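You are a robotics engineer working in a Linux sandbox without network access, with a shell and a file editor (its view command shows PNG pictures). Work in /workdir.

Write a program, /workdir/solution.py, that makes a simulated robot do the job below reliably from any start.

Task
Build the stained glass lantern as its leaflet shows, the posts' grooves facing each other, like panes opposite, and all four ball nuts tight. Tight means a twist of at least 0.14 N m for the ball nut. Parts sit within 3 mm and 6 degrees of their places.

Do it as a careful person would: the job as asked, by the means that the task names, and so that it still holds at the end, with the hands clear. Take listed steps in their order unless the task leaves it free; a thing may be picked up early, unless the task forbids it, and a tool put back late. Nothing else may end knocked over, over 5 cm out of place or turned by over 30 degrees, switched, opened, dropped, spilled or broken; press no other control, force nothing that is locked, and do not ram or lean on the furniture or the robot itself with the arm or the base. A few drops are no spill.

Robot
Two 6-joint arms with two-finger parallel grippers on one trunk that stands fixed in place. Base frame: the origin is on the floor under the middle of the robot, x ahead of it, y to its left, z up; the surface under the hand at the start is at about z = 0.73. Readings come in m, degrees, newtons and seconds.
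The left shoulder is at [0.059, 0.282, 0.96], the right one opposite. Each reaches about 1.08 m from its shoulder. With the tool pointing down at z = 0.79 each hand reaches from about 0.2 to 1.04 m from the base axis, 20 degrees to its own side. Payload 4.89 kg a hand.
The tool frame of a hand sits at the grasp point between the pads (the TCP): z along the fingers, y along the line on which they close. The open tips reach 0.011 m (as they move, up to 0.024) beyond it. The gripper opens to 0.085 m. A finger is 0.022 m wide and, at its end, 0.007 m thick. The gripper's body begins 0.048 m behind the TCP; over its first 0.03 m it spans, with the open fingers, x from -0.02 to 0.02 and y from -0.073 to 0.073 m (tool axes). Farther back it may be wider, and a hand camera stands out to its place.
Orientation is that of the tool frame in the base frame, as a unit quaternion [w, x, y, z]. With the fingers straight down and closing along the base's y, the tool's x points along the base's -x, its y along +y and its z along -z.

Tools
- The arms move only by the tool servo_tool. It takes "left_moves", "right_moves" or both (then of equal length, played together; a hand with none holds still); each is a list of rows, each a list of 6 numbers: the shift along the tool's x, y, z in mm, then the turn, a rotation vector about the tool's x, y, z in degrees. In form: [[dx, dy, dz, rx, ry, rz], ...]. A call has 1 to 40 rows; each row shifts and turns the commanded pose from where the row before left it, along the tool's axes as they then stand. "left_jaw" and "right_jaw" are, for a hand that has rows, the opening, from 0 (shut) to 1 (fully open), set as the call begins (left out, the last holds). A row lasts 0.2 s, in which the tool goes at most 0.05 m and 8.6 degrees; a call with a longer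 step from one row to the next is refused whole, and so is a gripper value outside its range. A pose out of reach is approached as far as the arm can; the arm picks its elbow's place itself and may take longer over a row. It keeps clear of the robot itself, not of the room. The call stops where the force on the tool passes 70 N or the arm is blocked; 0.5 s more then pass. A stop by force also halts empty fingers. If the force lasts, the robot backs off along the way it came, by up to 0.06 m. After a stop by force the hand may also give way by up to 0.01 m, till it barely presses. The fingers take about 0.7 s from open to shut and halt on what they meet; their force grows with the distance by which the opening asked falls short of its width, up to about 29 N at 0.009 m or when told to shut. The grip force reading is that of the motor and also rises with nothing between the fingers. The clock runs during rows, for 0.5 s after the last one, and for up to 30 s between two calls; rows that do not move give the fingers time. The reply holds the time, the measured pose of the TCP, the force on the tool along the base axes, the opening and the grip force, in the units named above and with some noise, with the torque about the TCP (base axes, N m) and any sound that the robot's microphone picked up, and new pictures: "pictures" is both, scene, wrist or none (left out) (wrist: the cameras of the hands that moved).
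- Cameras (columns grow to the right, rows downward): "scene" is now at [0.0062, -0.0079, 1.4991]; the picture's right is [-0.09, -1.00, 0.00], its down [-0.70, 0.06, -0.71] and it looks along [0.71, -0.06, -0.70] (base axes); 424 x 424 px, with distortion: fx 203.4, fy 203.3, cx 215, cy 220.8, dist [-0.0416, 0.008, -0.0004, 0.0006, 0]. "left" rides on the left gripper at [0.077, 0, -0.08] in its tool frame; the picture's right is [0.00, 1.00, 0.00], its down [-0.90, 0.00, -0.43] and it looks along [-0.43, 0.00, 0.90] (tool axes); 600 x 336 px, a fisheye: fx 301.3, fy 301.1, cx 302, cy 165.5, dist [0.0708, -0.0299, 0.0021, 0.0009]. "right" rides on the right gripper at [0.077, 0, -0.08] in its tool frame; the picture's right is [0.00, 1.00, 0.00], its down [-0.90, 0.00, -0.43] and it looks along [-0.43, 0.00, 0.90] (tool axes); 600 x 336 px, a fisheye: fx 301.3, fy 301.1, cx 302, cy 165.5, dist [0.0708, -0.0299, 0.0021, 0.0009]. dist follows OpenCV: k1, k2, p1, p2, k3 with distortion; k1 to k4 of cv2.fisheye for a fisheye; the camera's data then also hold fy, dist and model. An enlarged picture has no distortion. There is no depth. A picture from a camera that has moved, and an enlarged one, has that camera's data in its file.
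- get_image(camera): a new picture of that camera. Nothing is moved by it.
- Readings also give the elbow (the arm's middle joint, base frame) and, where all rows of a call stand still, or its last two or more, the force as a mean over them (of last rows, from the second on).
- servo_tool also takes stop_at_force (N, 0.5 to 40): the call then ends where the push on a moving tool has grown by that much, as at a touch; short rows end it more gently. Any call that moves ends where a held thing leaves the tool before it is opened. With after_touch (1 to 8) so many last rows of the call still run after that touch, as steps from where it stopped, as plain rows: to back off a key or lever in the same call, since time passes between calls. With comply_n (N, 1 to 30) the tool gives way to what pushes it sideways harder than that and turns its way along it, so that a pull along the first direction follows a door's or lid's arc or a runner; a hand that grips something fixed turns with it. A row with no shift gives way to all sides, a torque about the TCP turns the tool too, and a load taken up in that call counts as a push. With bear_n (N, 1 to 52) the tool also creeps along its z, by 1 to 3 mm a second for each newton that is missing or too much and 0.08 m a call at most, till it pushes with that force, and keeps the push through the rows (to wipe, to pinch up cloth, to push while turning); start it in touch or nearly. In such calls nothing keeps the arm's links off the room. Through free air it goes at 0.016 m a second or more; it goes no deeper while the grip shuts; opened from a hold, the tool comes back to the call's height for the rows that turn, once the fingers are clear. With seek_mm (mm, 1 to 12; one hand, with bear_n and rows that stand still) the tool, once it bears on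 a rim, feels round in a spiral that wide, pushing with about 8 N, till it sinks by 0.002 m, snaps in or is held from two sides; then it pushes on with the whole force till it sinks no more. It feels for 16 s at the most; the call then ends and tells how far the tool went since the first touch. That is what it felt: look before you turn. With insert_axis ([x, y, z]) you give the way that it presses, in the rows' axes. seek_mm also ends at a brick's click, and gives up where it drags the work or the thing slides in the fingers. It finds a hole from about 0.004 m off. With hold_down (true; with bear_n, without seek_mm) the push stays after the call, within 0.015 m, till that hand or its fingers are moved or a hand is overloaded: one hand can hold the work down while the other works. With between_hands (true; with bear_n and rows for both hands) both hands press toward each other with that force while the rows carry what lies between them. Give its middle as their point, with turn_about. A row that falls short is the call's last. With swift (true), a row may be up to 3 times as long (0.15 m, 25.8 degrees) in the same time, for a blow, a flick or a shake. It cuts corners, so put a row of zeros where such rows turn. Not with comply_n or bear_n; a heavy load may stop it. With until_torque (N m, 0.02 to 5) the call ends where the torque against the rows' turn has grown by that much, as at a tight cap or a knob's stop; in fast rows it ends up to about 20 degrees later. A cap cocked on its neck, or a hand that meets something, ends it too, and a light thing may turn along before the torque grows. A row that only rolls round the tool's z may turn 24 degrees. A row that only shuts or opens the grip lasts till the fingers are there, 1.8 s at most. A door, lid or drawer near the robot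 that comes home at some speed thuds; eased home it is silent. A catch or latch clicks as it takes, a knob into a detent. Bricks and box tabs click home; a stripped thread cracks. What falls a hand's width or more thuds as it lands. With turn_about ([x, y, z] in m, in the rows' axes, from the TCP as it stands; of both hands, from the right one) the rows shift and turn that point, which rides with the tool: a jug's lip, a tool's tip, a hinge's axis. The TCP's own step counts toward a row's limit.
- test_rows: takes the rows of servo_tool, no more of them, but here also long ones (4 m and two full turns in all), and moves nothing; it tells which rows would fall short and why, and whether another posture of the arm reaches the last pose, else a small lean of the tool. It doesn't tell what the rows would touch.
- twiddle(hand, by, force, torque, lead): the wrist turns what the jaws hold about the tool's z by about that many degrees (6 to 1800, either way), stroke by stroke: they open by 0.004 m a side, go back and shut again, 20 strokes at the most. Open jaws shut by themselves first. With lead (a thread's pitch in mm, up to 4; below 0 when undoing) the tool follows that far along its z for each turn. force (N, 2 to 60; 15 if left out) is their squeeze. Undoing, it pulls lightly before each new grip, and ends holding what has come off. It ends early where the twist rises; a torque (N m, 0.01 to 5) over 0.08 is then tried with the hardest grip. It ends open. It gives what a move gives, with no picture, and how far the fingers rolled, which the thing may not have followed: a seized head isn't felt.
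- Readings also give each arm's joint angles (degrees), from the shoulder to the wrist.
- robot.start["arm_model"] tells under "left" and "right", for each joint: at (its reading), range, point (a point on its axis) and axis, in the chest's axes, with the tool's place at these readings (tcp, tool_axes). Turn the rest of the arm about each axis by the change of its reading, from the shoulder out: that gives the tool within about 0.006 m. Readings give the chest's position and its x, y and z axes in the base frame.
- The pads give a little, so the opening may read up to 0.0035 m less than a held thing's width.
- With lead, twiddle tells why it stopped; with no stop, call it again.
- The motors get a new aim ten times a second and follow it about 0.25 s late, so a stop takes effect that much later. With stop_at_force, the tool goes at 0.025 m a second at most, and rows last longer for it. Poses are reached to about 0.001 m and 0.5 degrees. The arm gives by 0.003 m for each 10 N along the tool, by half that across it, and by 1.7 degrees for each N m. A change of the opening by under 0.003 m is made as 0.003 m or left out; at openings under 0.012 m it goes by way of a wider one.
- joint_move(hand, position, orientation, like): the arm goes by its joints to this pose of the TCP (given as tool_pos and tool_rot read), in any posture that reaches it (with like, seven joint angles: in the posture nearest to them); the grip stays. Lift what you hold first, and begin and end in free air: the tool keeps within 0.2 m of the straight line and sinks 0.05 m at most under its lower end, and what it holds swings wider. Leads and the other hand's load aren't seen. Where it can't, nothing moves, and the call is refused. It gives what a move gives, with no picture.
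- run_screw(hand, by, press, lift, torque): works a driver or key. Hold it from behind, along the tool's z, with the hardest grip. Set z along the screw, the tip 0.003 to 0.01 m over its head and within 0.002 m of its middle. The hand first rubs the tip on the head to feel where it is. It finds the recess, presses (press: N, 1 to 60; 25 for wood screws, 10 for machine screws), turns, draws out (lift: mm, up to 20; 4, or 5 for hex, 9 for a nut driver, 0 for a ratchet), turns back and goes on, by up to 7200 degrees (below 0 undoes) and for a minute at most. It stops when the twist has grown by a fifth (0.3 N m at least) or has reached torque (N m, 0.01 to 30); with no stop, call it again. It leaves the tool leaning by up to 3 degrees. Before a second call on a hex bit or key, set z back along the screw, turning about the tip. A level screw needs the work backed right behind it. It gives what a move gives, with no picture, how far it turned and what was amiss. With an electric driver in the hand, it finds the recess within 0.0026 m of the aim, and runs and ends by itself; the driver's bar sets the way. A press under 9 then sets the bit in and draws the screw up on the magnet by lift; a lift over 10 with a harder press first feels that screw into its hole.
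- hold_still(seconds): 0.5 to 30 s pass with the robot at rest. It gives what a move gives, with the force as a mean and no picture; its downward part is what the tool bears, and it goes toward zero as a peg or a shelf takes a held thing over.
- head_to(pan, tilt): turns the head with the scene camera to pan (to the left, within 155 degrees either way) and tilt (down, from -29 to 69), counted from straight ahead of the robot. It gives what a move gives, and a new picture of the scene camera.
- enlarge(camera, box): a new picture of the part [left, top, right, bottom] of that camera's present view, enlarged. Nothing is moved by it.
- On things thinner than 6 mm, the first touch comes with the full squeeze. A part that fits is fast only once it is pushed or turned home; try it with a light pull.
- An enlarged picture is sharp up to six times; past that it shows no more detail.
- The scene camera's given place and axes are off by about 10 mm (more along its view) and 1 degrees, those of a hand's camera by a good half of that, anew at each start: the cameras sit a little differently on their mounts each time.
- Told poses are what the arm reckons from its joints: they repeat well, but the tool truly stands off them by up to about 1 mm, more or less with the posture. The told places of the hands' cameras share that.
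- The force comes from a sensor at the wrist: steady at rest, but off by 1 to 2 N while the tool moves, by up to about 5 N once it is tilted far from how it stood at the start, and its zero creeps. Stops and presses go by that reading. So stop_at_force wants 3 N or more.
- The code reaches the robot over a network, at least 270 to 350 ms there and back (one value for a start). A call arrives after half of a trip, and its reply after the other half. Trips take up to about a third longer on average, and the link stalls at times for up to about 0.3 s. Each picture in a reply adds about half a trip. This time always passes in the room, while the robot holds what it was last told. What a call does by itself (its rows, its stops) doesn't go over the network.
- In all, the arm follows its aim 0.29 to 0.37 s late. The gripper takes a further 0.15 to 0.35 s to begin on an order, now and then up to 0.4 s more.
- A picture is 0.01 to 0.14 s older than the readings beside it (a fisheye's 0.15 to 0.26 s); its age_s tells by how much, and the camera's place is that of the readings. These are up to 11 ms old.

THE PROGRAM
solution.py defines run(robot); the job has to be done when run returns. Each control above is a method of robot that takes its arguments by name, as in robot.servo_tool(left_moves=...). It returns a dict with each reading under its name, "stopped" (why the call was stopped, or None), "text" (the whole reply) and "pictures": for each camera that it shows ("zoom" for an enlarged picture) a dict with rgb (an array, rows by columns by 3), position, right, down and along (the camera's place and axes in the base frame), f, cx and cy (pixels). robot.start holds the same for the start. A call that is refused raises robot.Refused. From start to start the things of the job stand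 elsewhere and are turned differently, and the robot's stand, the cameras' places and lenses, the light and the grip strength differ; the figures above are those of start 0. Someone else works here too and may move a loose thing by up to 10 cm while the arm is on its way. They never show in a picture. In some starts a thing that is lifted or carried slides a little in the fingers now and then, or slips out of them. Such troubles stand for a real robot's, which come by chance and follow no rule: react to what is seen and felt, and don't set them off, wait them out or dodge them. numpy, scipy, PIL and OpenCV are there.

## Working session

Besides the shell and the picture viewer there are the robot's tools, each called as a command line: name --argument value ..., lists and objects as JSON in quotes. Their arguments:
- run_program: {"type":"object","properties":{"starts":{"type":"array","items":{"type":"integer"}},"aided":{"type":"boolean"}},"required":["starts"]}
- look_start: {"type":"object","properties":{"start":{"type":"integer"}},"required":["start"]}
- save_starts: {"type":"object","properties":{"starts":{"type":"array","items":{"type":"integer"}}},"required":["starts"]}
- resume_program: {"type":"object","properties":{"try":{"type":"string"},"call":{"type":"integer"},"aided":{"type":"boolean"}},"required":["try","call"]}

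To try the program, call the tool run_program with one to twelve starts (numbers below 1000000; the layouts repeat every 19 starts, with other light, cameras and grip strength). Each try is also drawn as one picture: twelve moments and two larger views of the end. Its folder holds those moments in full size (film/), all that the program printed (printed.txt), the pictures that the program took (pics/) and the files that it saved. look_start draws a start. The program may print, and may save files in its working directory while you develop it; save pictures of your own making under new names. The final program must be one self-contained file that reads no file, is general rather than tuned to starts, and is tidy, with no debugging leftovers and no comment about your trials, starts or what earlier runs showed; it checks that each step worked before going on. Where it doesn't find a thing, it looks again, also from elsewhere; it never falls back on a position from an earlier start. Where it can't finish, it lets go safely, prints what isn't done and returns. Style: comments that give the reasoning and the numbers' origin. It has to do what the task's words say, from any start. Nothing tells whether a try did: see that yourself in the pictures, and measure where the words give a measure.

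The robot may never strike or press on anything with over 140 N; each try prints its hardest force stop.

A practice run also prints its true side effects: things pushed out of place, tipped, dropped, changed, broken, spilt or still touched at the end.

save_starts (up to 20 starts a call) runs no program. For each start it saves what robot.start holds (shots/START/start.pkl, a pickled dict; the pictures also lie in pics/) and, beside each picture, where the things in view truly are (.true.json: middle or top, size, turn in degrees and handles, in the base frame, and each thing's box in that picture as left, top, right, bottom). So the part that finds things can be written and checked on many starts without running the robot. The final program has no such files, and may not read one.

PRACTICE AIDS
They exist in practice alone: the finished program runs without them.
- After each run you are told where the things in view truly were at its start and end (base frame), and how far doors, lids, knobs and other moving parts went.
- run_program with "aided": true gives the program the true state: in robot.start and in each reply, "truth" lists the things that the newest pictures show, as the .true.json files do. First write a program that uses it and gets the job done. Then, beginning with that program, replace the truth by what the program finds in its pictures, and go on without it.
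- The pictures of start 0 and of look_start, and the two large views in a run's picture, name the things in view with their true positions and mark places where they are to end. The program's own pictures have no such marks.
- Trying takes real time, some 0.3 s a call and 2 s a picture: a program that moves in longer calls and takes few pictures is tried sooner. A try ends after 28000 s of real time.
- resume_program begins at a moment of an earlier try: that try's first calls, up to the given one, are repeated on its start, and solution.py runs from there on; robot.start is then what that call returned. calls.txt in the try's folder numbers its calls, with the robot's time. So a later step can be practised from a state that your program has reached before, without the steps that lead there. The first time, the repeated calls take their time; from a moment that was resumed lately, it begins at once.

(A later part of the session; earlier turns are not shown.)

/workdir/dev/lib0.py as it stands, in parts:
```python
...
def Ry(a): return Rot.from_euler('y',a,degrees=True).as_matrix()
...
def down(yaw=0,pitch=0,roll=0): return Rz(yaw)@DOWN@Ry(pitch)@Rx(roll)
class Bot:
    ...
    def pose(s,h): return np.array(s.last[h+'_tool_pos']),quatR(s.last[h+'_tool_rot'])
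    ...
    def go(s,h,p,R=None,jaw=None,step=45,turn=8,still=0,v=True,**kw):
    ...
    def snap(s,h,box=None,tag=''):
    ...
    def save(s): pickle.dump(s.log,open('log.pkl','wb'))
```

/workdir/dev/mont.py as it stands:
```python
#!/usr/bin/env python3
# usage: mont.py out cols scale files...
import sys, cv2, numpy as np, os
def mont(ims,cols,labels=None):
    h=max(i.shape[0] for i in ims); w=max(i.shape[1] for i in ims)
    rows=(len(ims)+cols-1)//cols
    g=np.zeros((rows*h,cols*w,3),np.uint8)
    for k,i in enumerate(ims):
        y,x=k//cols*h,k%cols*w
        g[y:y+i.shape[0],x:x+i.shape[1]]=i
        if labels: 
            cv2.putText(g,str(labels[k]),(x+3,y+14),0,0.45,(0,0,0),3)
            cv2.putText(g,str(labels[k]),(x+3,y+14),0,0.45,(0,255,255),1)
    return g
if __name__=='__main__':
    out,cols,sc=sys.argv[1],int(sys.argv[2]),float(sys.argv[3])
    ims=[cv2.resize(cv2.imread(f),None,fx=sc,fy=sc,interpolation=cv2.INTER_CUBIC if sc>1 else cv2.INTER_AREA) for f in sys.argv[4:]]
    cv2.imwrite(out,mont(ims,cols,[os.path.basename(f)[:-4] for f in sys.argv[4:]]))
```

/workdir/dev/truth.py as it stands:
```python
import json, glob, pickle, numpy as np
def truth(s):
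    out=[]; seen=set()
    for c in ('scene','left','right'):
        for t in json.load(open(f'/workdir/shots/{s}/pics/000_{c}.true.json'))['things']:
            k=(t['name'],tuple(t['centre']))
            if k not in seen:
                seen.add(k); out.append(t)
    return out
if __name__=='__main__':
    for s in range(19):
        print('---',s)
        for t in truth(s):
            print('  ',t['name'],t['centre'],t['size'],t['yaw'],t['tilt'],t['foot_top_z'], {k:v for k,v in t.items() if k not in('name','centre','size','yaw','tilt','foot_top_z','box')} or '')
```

run_program --starts '[0]'

```text
start 0: the program ran to its end; ended at 53 s after 37 calls; force stops 0; side effects: none; picture: runs/003_start0/film.png
truly, at the start (base frame, m): lantern base middle [0.717, -0.031, 0.805], turned -94.0 degrees; candle dish middle [0.539, -0.066, 0.736], turned 128.0 degrees; tea light middle [0.866, 0.027, 0.738], turned -75.0 degrees; grooved corner post middle [0.602, 0.22, 0.795], turned -177.0 degrees; grooved corner post middle [0.604, 0.176, 0.795], turned 93.0 degrees; grooved corner post middle [0.607, 0.132, 0.795], turned -87.0 degrees; grooved corner post middle [0.609, 0.088, 0.795], turned 93.0 degrees; tulip pane middle [0.732, 0.229, 0.794], turned -177.0 degrees; diamond pane middle [0.739, 0.097, 0.794], turned -177.0 degrees; tulip pane middle [0.734, 0.185, 0.794], turned -177.0 degrees; diamond pane middle [0.736, 0.141, 0.794], turned -177.0 degrees; top frame middle [0.84, -0.194, 0.756], turned 87.0 degrees; lantern roof middle [0.698, -0.445, 0.756], turned -158.0 degrees; ball nut middle [0.623, -0.256, 0.74], turned 161.0 degrees; ball nut middle [0.921, -0.243, 0.74], turned -114.0 degrees; ball nut middle [0.921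, -0.089, 0.74], turned -9.0 degrees
truly, at the end (base frame, m): lantern base middle [0.717, -0.031, 0.805], turned -94.0 degrees; candle dish middle [0.539, -0.066, 0.736], turned 128.0 degrees; tea light middle [0.866, 0.027, 0.738], turned -75.0 degrees; grooved corner post middle [0.602, 0.22, 0.795], turned -177.0 degrees; grooved corner post middle [0.604, 0.176, 0.795], turned 93.0 degrees; grooved corner post middle [0.607, 0.132, 0.795], turned -87.0 degrees; grooved corner post middle [0.609, 0.088, 0.795], turned 93.0 degrees; tulip pane middle [0.732, 0.229, 0.794], turned -177.0 degrees; diamond pane middle [0.739, 0.097, 0.794], turned -177.0 degrees; tulip pane middle [0.734, 0.185, 0.794], turned -177.0 degrees; diamond pane middle [0.736, 0.141, 0.794], turned -177.0 degrees; top frame middle [0.84, -0.194, 0.756], turned 87.0 degrees; lantern roof middle [0.698, -0.445, 0.756], turned -158.0 degrees; ball nut middle [0.623, -0.256, 0.74], turned 161.0 degrees; ball nut middle [0.921, -0.243, 0.74], turned -114.0 degrees; ball nut middle [0.921, -0.089, 0.74], turned -9.0 degrees
3] [-0.04  0.07  0.36] F [0.9, 0.6, 0.3] w 0.0853 0.0  t 18.1 real 0.6
[6.1, 51.5, 0.0, 36.8, 63.3, 87.5, 5.3]
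snap 4 right cal real 0.6 
go right [ 0.7367 -0.1712  0.975 ] err [-0.3  0.8  0.3] [ 0.22  0.34 -0.08] F [0.5, 0.5, 1.2] w 0.0853 0.0  t 21.4 real 0.5
[15.2, 46.1, 0.0, 48.0, 75.6, 107.1, -41.9]
snap 5 right cal real 0.5 
go right [ 0.7033 -0.1712  0.975 ] err [ 0.8 -0.  -0.2] [-0.18 -0.4  -0.12] F [-0.2, 0.2, 1.3] w 0.0853 0.1  t 24.7 real 0.5
[18.4, 29.0, 0.0, 83.2, 117.8, 114.7, -102.7]
snap 6 right cal real 0.6 
go right [ 0.7524 -0.2562  0.968 ] err [-0.   0.  -0.5] [ 0.11  0.2  -0.1 ] F [-0.2, 0.1, 0.1] w 0.0853 0.0  t 27.3 real 0.4
[2.4, 31.7, 0.0, 74.8, 106.4, 89.9, -117.5]
snap 7 right cal real 0.6 
go right [ 0.625  -0.2     1.0312] err [ 0.3 -0.2 -0.5] [-0.34  0.    0.  ] F [0.1, 0.4, -0.2] w 0.0853 0.0  t 32.0 real 0.8
[8.6, 15.3, 0.0, 89.1, 104.3, 90.4, 8.7]
snap 8 right cal real 0.7 
go right [ 0.6009 -0.2     0.9438] err [ 0.2 -0.3 -0.6] [ 0.24  0.07 -0.08] F [-0.2, -0.4, 0.5] w 0.0853 0.0  t 34.4 real 0.4
[9.8, 12.2, 0.0, 112.6, 139.6, 92.2, 9.5]
snap 9 right cal real 0.5 
go right [ 0.5  -0.15  0.95] err [-0.6  0.2  0.1] [-0.23 -0.11  0.  ] F [0.2, 0.1, 0.5] w 0.0853 0.0  t 36.7 real 0.4
go right [ 0.4994 -0.1498  0.9501] err [ 0.2 -0.1  0.1] [-0.    0.11 -0.  ] F [0.0, 0.0, 0.1] w 0.0853 0.1  t 38.9 real 0.4
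snap 10 right jaw real 0.6 
snap 11 right jaw real 0.6 
go right [ 0.4996 -0.1499  0.9502] err [0. 0. 0.] [0. 0. 0.] F [0.1, -0.1, 0.1] w 0.0504 0.0  t 42.8 real 0.5
snap 12 right jaw real 0.5 
snap 13 right jaw real 0.5 
go right [ 0.4996 -0.1499  0.9502] err [0. 0. 0.] [0. 0. 0.] F [0.1, 0.2, 0.2] w 0.0203 0.0  t 46.7 real 0.5
snap 14 right jaw real 0.6 
snap 15 right jaw real 0.6 
go right [ 0.4996 -0.1499  0.9502] err [ 0.   0.  -0.1] [0. 0. 0.] F [0.0, 0.0, 0.2] w 0.0 21.9  t 50.3 real 0.5
snap 16 right jaw real 0.5 
snap 17 right jaw real 0.7 
right hand would fall short: row 1 (row 1: joint 3 at its end (1 is at the shoulder); short by 0.187 m and 0.0 degrees; no clear posture reaches the last pose from here)
{'stopped': None, 'text': 'right hand would fall short: row 2 (row 2: joint 6 at its end (1 is at the shoulder); short by 0.001 m and 41.0 degrees; another posture of the arm reaches the last pose)', 'right hand would fall short': 'row 2 (row 2: joint 6 at its end (1 is at the shoulder); short by 0.001 m and 41.0 degrees; another posture of the arm reaches the last pose)', 'pictures': {}}
snap 18 scene  real 0.3
```

```bash
cd /workdir; head -40 runs/003_start0/printed.txt; ls runs/003_start0 runs/003_start0/pics; dev/mont.py view/a.png 3 1 $(ls runs/003_start0/pics/*.png | grep -v 000_ | head -12)
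```

```text
/workdir/runs/003_start0 ['.link', 'solution.py', 'printed.txt', 'pics']
go left [0.5  0.45 1.05] err [-0.8 -0.5 -0.6] [-0.23 -0.23  0.  ] F [-0.5, 0.6, -0.2] w 0.0853 0.0  t 1.9 real 0.4
time: 1.9
left_tool_pos: [0.4992, 0.4495, 1.0494]
left_tool_rot: [0.002, 0.0, 1.0, -0.002]
left_force: [-0.5, 0.6, -0.2]
left_ft_torque: [-0.03, -0.06, -0.03]
left_grip_width: 0.0853
left_gripper_force: 0.0
left_joint angles: [-21.7, -8.6, 0.0, 111.7, 103.2, 89.7, -21.7]
left_elbow: [0.0041, 0.39, 1.38]
right_tool_pos: [0.5635, -0.2359, 1.0673]
right_tool_rot: [-0.001, -0.001, 1.0, 0.0]
right_force: [0.3, 0.0, 0.4]
right_ft_torque: [-0.01, 0.04, 0.0]
right_grip_width: 0.0853
right_gripper_force: 0.0
right_joint angles: [5.6, 4.7, 0.0, 96.2, 100.8, 90.0, 5.6]
right_elbow: [0.0941, -0.4099, 1.3839]
left joints allow a turn about the tool's z of: [150.0, -190.0]
chest position: [-0.0001, -0.0, 0.9601]
chest axes: [[1.0, 0.0001, 0.0], [-0.0001, 1.0, -0.0001], [0.0, 0.0001, 1.0]]
head pan, tilt: [-4.9, 44.5]
go right [ 0.6551 -0.2     0.968 ] err [ 0.1 -0.5 -0.4] [-0.11  0.23  0.11] F [0.0, -0.1, 0.2] w 0.0853 0.2  t 3.9 real 0.4
[8.1, 21.7, 0.0, 90.1, 111.5, 90.0, 8.0]
snap 0 right cal real 0.7 ['stopped', 'text', 'taken']
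go right [ 0.6875 -0.2562  0.968 ] err [0.5 0.1 0.2] [ 0.31 -0.08 -0.25] F [-0.5, 0.1, 0.3] w 0.0853 0.0  t 7.3 real 0.5
[2.6, 23.3, 0.0, 87.7, 111.1, 89.7, -57.2]
snap 1 right cal real 0.8 
go right [ 0.6875 -0.1438  0.968 ] err [-0.6  0.4 -0.5] [-0.51  0.03 -0.  ] F [0.0, 0.1, 0.7] w 0.0853 0.2  t 12.0 real 0.8
[12.7, 28.3, 0.0, 80.2, 108.3, 90.4, 72.7]
snap 2 right cal real 0.6 
go right [ 0.7367 -0.2288  0.975 ] err [ 0.  -0.4  0.3] [ 0.26 -0.22  0.07] F [0.8, 0.8, -0.6] w 0.0853 0.1  t 14.7 real 0.5
[-2.6, 34.9, 0.0, 68.4, 89.4, 68.9, 54.6]
snap 3 right cal real 0.6 
go right [ 0.7533 -0.2     0.975 ] err [ 0.1 -0.2 -0.3] [-0.04  0.07  0.36] F [0.9, 0.6, 0.3] w 0.0853 0.0  t 18.1 real 0.6
[6.1, 51.5, 0.0, 36.8, 63.3, 87.5, 5.3]
snap 4 right cal real 0.6 
go right [ 0.7367 -0.1712  0.975 ] err [-0.3  0.8  0.3] [ 0.22  0.34 -0.08] F [0.5, 0.5, 1.2] w 0.0853 0.0  t 21.4 real 0.5
[15.2, 46.1, 0.0, 48.0, 75.6, 107.1, -41.9]
runs/003_start0:
calls.txt
film
film.png
log.pkl
pics
printed.txt
solution.py

runs/003_start0/pics:
000_left.json
000_left.png
000_right.json
000_right.png
000_scene.json
000_scene.png
003_right.json
003_right.png
006_right.json
006_right.png
008_right.json
008_right.png
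011_right.json
011_right.png
014_right.json
014_right.png
016_right.json
016_right.png
019_right.json
019_right.png
021_right.json
021_right.png
024_right.json
024_right.png
026_right.json
026_right.png
030_right.json
030_right.png
031_zoom.json
031_zoom.png
033_right.json
033_right.png
034_zoom.json
034_zoom.png
037_right.json
037_right.png
038_zoom.json
038_zoom.png
040_right.json
040_right.png
041_zoom.json
041_zoom.png
045_zoom.json
045_zoom.png
```

View /workdir/view/a.png

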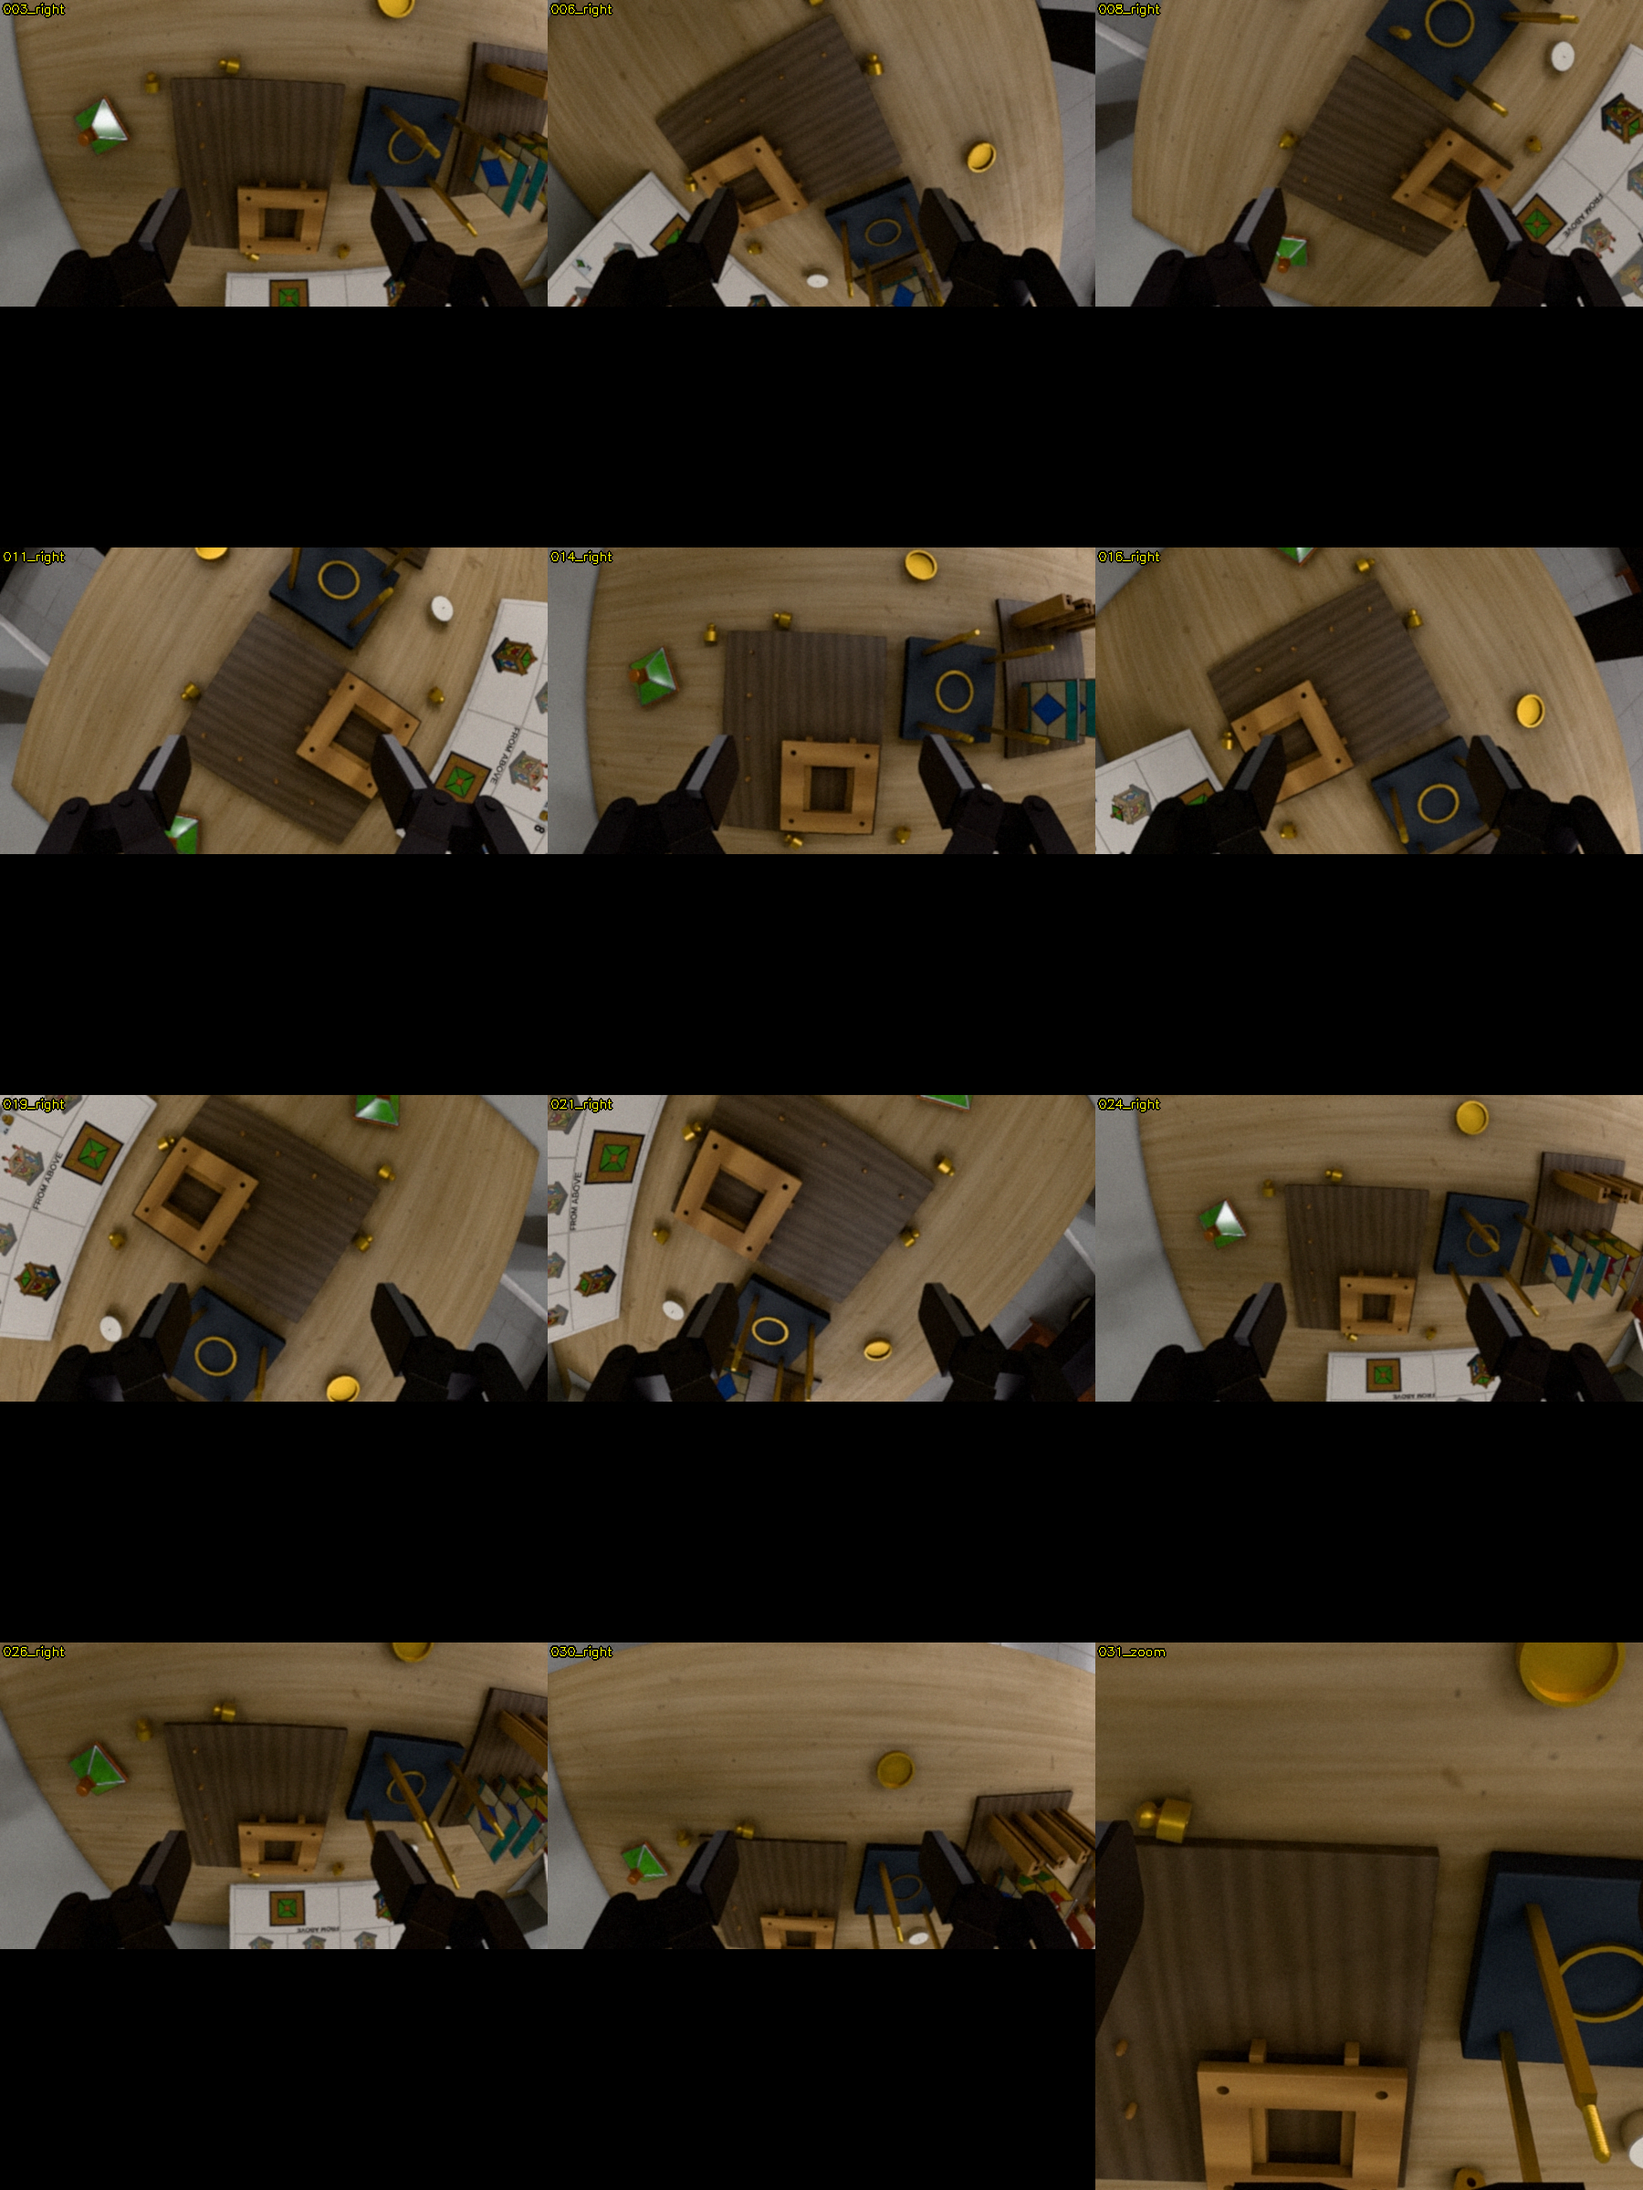

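```bash
cd /workdir
python3 - <<'EOF'
import cv2,sys,numpy as np
sys.path.insert(0,'dev'); from mont import mont
ims=[cv2.imread(f'runs/003_start0/pics/{n}_zoom.png') for n in ('034','038','041')]
ims=[(255*(i/255.)**0.6).astype(np.uint8) for i in ims]
cv2.imwrite('view/a.png',mont(ims,3))
EOF
```

```text
(no output)
```

View /workdir/view/a.png

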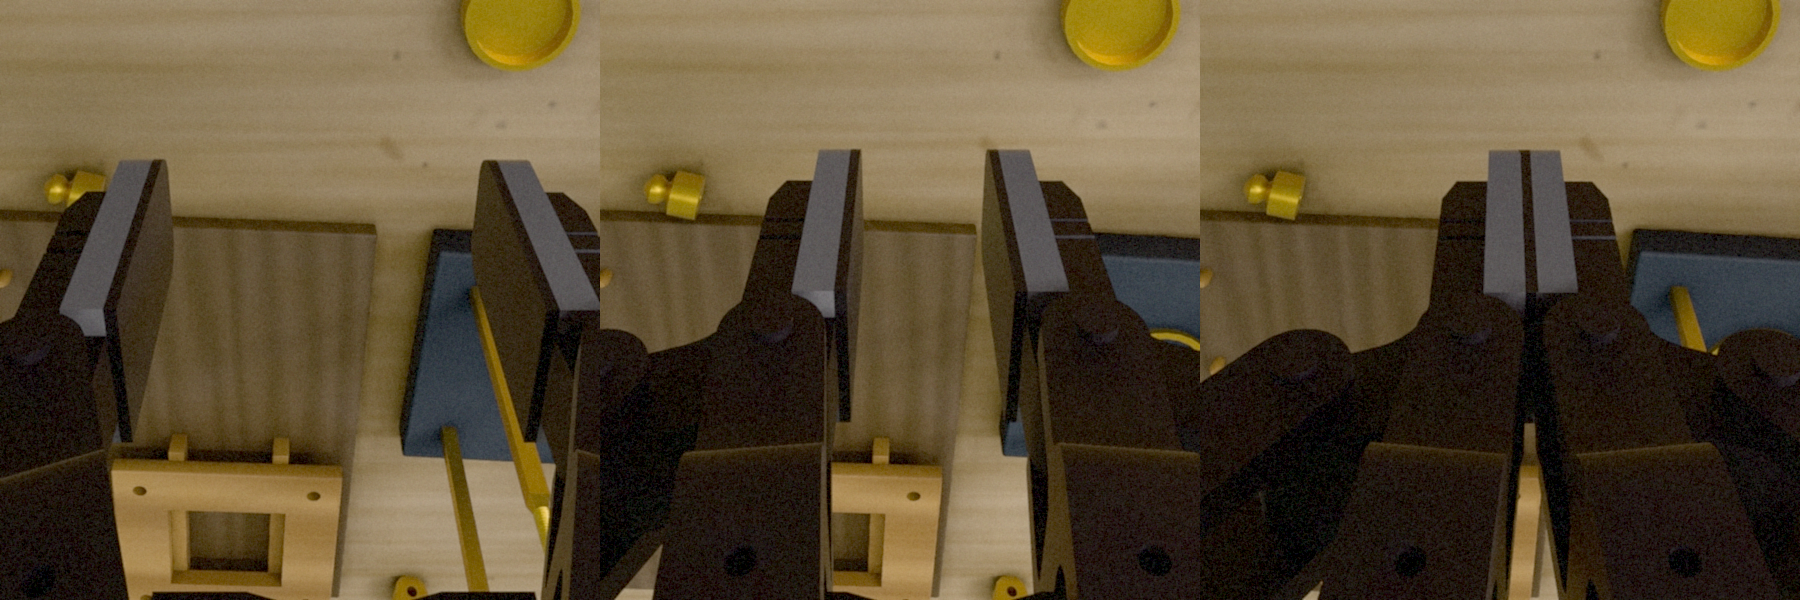

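```bash
cd /workdir; cat >> dev/lib0.py <<'EOF'
CAM=np.array([0.077,0,-0.08]); ALONG=np.array([-0.43,0,0.903])
def project(pic,P):
    X=(np.atleast_2d(P)-pic['position'])@np.array([pic['right'],pic['down'],pic['along']]).T
    if pic.get('model')=='fisheye':
        r=np.hypot(X[:,0],X[:,1]); th=np.arctan2(r,X[:,2]); k=pic['dist']
        td=th*(1+k[0]*th**2+k[1]*th**4+k[2]*th**6+k[3]*th**8); s=td/np.maximum(r,1e-9)
        return np.c_[pic['f']*X[:,0]*s+pic['cx'],pic['fy']*X[:,1]*s+pic['cy']]
    return np.c_[pic['f']*X[:,0]/X[:,2]+pic['cx'],pic['f']*X[:,1]/X[:,2]+pic['cy']]
def box_for(b,h,c,half):
    p,R=b.pose(h); p0=b.r.start['pictures'][h]
    pic=dict(p0); pic['position']=p+R@CAM; pic['right']=R@[0,1,0]; pic['down']=R@[-.903,0,-.43]; pic['along']=R@ALONG
    u,v=project(pic,c)[0]; s=half/np.linalg.norm(c-pic['position'])*301
    s=min(max(s,50),168)
    u=np.clip(u,s,600-s); v=np.clip(v,s,336-s)
    return [int(round(x)) for x in (u-s,v-s,u+s,v+s)]
def view(b,h,c,yaw,pitch,d,half,tag,off=0,roll=0):
    c=np.array(c,float); R=down(yaw,pitch,roll)
    p=c-R@Ry(off)@ALONG*d-R@CAM
    b.go(h,p,R,still=2); b.go(h,p,R,still=2,v=False) if 0 else None
    print(b.last[h+'_joint angles'])
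    return b.snap(h,box_for(b,h,c,half),tag)
EOF
cat dev/lib0.py > solution.py; cat >> solution.py <<'EOF'
def run(robot):
    b=Bot(robot)
    c=[0.717,-0.031,0.79]
    for h,o,park in (('right','left',[0.45,0.5,1.05]),('left','right',[0.45,-0.5,1.05])):
        b.go(o,park,down(0))
        sg=1 if h=='right' else -1
        for yaw,pitch,off in [(0,0,10),(45,0,10),(90,0,10),(135,0,10),(135,20,0),(90,20,0),(45,-15,0),(0,-15,0),(0,10,0),(-45,0,10),(-90,0,10),(-90,15,0),(-45,0,0),(0,0,0)]:
            view(b,h,c,sg*yaw,pitch,0.29,0.11,'base',off)
        b.go(h,[0.45,-sg*0.2,0.95],down(0),still=1)
        for jaw in (85,60,30,0):
            b.go(h,b.pose(h)[0],jaw=jaw,still=5)
            b.snap(h,[190,116,410,336] if jaw>50 else [232,160,372,300],tag='jaw')
        b.go(h,b.pose(h)[0],jaw=85,still=5)
        if h=='right':
            for yaw,pitch in((0,0),(90,0),(90,-30)):
                view(b,h,[0.84,-0.194,0.756],yaw if yaw else 20,pitch,0.22,0.09,'frame',10)
            for yaw,pitch in((90,-30),(90,20),(0,0),(0,-35)):
                view(b,h,[0.623,-0.256,0.74],yaw,pitch,0.17,0.025,'nut',10)
            for yaw,pitch in((0,-35),(0,20),(60,-30)):
                view(b,h,[0.698,-0.445,0.75],yaw,pitch,0.2,0.06,'roof',10)
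            b.go(h,[0.55,-0.3,0.95],down(30))
            for yaw,pitch in((45,-30),(45,15),(0,0)):
                view(b,h,[0.539,-0.066,0.736],yaw,pitch,0.18,0.035,'dish',10)
            b.go(h,[0.5,-0.2,1.0],down(30))
            for yaw,pitch in((45,0),(45,-30),(90,-10)):
                view(b,h,[0.674,-0.08,0.865],yaw,pitch,0.17,0.025,'tip',10)
            for yaw,pitch in((45,0),(90,0)):
                view(b,h,[0.866,0.027,0.74],yaw,pitch,0.28,0.035,'light',10)
        else:
            for yaw,pitch in((0,0),(0,15),(-60,0),(-90,0),(0,-30)):
                view(b,h,[0.604,0.176,0.85],yaw,pitch,0.16,0.03,'post',10)
            for yaw,pitch in((0,-30),(0,15),(-60,0),(-90,-20)):
                view(b,h,[0.734,0.185,0.81],yaw,pitch,0.22,0.09,'pane',10)
    b.save()
EOF
```

```text
(no output)
```

run_program --starts '[0]'

```text
start 0: the program ran to its end; ended at 217 s after 134 calls; force stops 0; side effects: none; picture: runs/004_start0/film.png
truly, at the start (base frame, m): lantern base middle [0.717, -0.031, 0.805], turned -94.0 degrees; candle dish middle [0.539, -0.066, 0.736], turned 128.0 degrees; tea light middle [0.866, 0.027, 0.738], turned -75.0 degrees; grooved corner post middle [0.602, 0.22, 0.795], turned -177.0 degrees; grooved corner post middle [0.604, 0.176, 0.795], turned 93.0 degrees; grooved corner post middle [0.607, 0.132, 0.795], turned -87.0 degrees; grooved corner post middle [0.609, 0.088, 0.795], turned 93.0 degrees; tulip pane middle [0.732, 0.229, 0.794], turned -177.0 degrees; diamond pane middle [0.739, 0.097, 0.794], turned -177.0 degrees; tulip pane middle [0.734, 0.185, 0.794], turned -177.0 degrees; diamond pane middle [0.736, 0.141, 0.794], turned -177.0 degrees; top frame middle [0.84, -0.194,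 0.756], turned 87.0 degrees; lantern roof middle [0.698, -0.445, 0.756], turned -158.0 degrees; ball nut middle [0.623, -0.256, 0.74], turned 161.0 degrees; ball nut middle [0.921, -0.243, 0.74], turned -114.0 degrees; ball nut middle [0.921, -0.089, 0.74], turned -9.0 degrees
truly, at the end (base frame, m): lantern base middle [0.717, -0.031, 0.805], turned -94.0 degrees; candle dish middle [0.539, -0.066, 0.736], turned 128.0 degrees; tea light middle [0.866, 0.027, 0.738], turned -75.0 degrees; grooved corner post middle [0.602, 0.22, 0.795], turned -177.0 degrees; grooved corner post middle [0.604, 0.176, 0.795], turned 93.0 degrees; grooved corner post middle [0.607, 0.132, 0.795], turned -87.0 degrees; grooved corner post middle [0.609, 0.088, 0.795], turned 93.0 degrees; tulip pane middle [0.732, 0.229, 0.794], turned -177.0 degrees; diamond pane middle [0.739, 0.097, 0.794], turned -177.0 degrees; tulip pane middle [0.734, 0.185, 0.794], turned -177.0 degrees; diamond pane middle [0.736, 0.141, 0.794], turned -177.0 degrees; top frame middle [0.84, -0.194, 0.756], turned 87.0 degrees; lantern roof middle [0.698, -0.445, 0.756], turned -158.0 degrees; ball nut middle [0.623, -0.256, 0.74], turned 161.0 degrees; ball nut middle [0.921, -0.243, 0.74], turned -114.0 degrees; ball nut middle [0.921, -0.089, 0.74], turned -9.0 degrees
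6 -0.1  0.3] [ 0.11 -0.11 -0.23] F [-0.7, 0.1, -0.4] w 0.0853 0.1  t 173.6 real 0.8
go left [0.4494 0.1999 0.9503] err [ 0.3 -0.1  0. ] [ 0.    0.11 -0.11] F [-0.7, -0.1, -0.2] w 0.0853 0.0  t 175.8 real 0.7
snap 50 left jaw real 0.7 
go left [0.4497 0.1998 0.9503] err [0.  0.1 0. ] [0. 0. 0.] F [-0.7, 0.1, -0.2] w 0.0603 0.0  t 178.9 real 0.7
snap 51 left jaw real 0.7 
go left [0.4497 0.1999 0.9503] err [ 0.1  0.2 -0.1] [0. 0. 0.] F [-0.4, 0.2, -0.1] w 0.0304 0.1  t 182.3 real 0.6
snap 52 left jaw real 0.7 
go left [0.4498 0.2001 0.9502] err [0.  0.1 0. ] [0. 0. 0.] F [-0.5, 0.0, 0.0] w 0.0 21.0  t 185.4 real 0.7
snap 53 left jaw real 0.7 
go left [0.4498 0.2002 0.9502] err [ 0.1 -0.5 -0.2] [0. 0. 0.] F [-0.5, 0.0, -0.3] w 0.0853 0.0  t 189.0 real 0.8
go left [0.6383 0.176  0.9242] err [0.4 0.9 0.8] [0.11 0.   0.23] F [-1.1, 0.2, 0.0] w 0.0853 0.1  t 191.4 real 0.9
[10.5, 23.1, 0.0, 94.8, 117.9, 90.1, 10.8]
snap 54 left post real 0.7 
go left [0.6564 0.176  0.9128] err [-0.6  0.6 -0.1] [-0.2  -0.18  0.26] F [-0.4, -0.5, -0.6] w 0.0853 0.0  t 193.7 real 0.7
[9.2, 32.4, 0.0, 79.5, 97.4, 87.5, 9.1]
snap 55 left post real 0.8 
go left [0.6212 0.1463 0.9242] err [-0.2 -0.8  0.8] [ 0.27  0.24 -0.1 ] F [-0.4, 0.4, -0.4] w 0.0853 0.1  t 197.2 real 0.9
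[13.8, 22.9, 0.0, 95.1, 117.7, 90.2, -46.3]
snap 56 left post real 0.7 
go left [0.604  0.1417 0.9242] err [-0.1  0.8 -0.5] [-0.24 -0.08 -0.  ] F [-0.5, 0.3, -0.1] w 0.0853 0.0  t 200.0 real 0.9
[14.3, 21.1, 0.0, 98.0, 119.2, 89.8, -75.7]
snap 57 left post real 1.0 
go left [0.5966 0.176  0.9315] err [ 0.7 -0.3  0.1] [-0.05 -0.02 -0.25] F [-0.6, 1.3, 0.3] w 0.0853 0.0  t 204.3 real 1.0
[14.2, 13.9, 0.0, 121.7, 164.8, 97.0, 12.2]
snap 58 left post real 0.7 
go left [0.6838 0.185  0.9335] err [-0.7  0.3  0.1] [ 0.02 -0.02  0.36] F [-1.4, 1.8, 0.1] w 0.0853 0.2  t 206.7 real 0.5
[11.1, 21.8, 0.0, 109.8, 161.1, 95.7, 9.9]
snap 59 left pane real 0.7 
go left [0.7859 0.185  0.9328] err [ 0.2 -0.3  0.8] [-0.03  0.06 -0.23] F [-0.7, -0.5, -0.5] w 0.0853 0.1  t 209.8 real 0.7
[7.3, 50.0, 0.0, 45.9, 81.0, 88.2, 6.9]
snap 60 left pane real 0.8 
go left [0.7432 0.1691 0.9421] err [ 0.5 -0.4 -0.9] [ 0.14 -0.21  0.1 ] F [-0.4, 0.3, -0.4] w 0.0853 0.0  t 213.4 real 1.0
[9.6, 35.0, 0.0, 73.6, 108.7, 90.1, -50.2]
snap 61 left pane real 0.8 
go left [0.734  0.2129 0.9404] err [-0.1 -0.   0.2] [-0.03 -0.01 -0.08] F [-0.9, 1.8, -0.7] w 0.0853 0.2  t 216.3 real 0.6
[-0.8, 30.2, 0.0, 83.7, 113.6, 69.9, -91.0]
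snap 62 left pane real 0.7
```

```bash
cd /workdir; cat > dev/showlog.py <<'EOF'
import sys,pickle,cv2,numpy as np
sys.path.insert(0,'/workdir/dev'); from mont import mont
L=pickle.load(open(sys.argv[1]+'/log.pkl','rb'))
cols,sc=int(sys.argv[2]),float(sys.argv[3])
idx=eval('np.r_['+sys.argv[4]+']')
cv2.imwrite(sys.argv[5] if len(sys.argv)>5 else '/workdir/view/a.png',mont([cv2.resize((255*(L[i]['rgb'][...,::-1]/255.)**0.75).astype(np.uint8),None,fx=sc,fy=sc,interpolation=cv2.INTER_AREA) for i in idx],cols,[f"{i} {L[i]['tag']}" for i in idx]))
EOF
python3 dev/showlog.py runs/004_start0 5 0.6 0:14,18:21,33:35,17; python3 dev/showlog.py runs/004_start0 4 0.8 21:33 view/b.png;  python3 dev/showlog.py runs/004_start0 3 0.9 54:63 view/c.png
```

```text
(no output)
```

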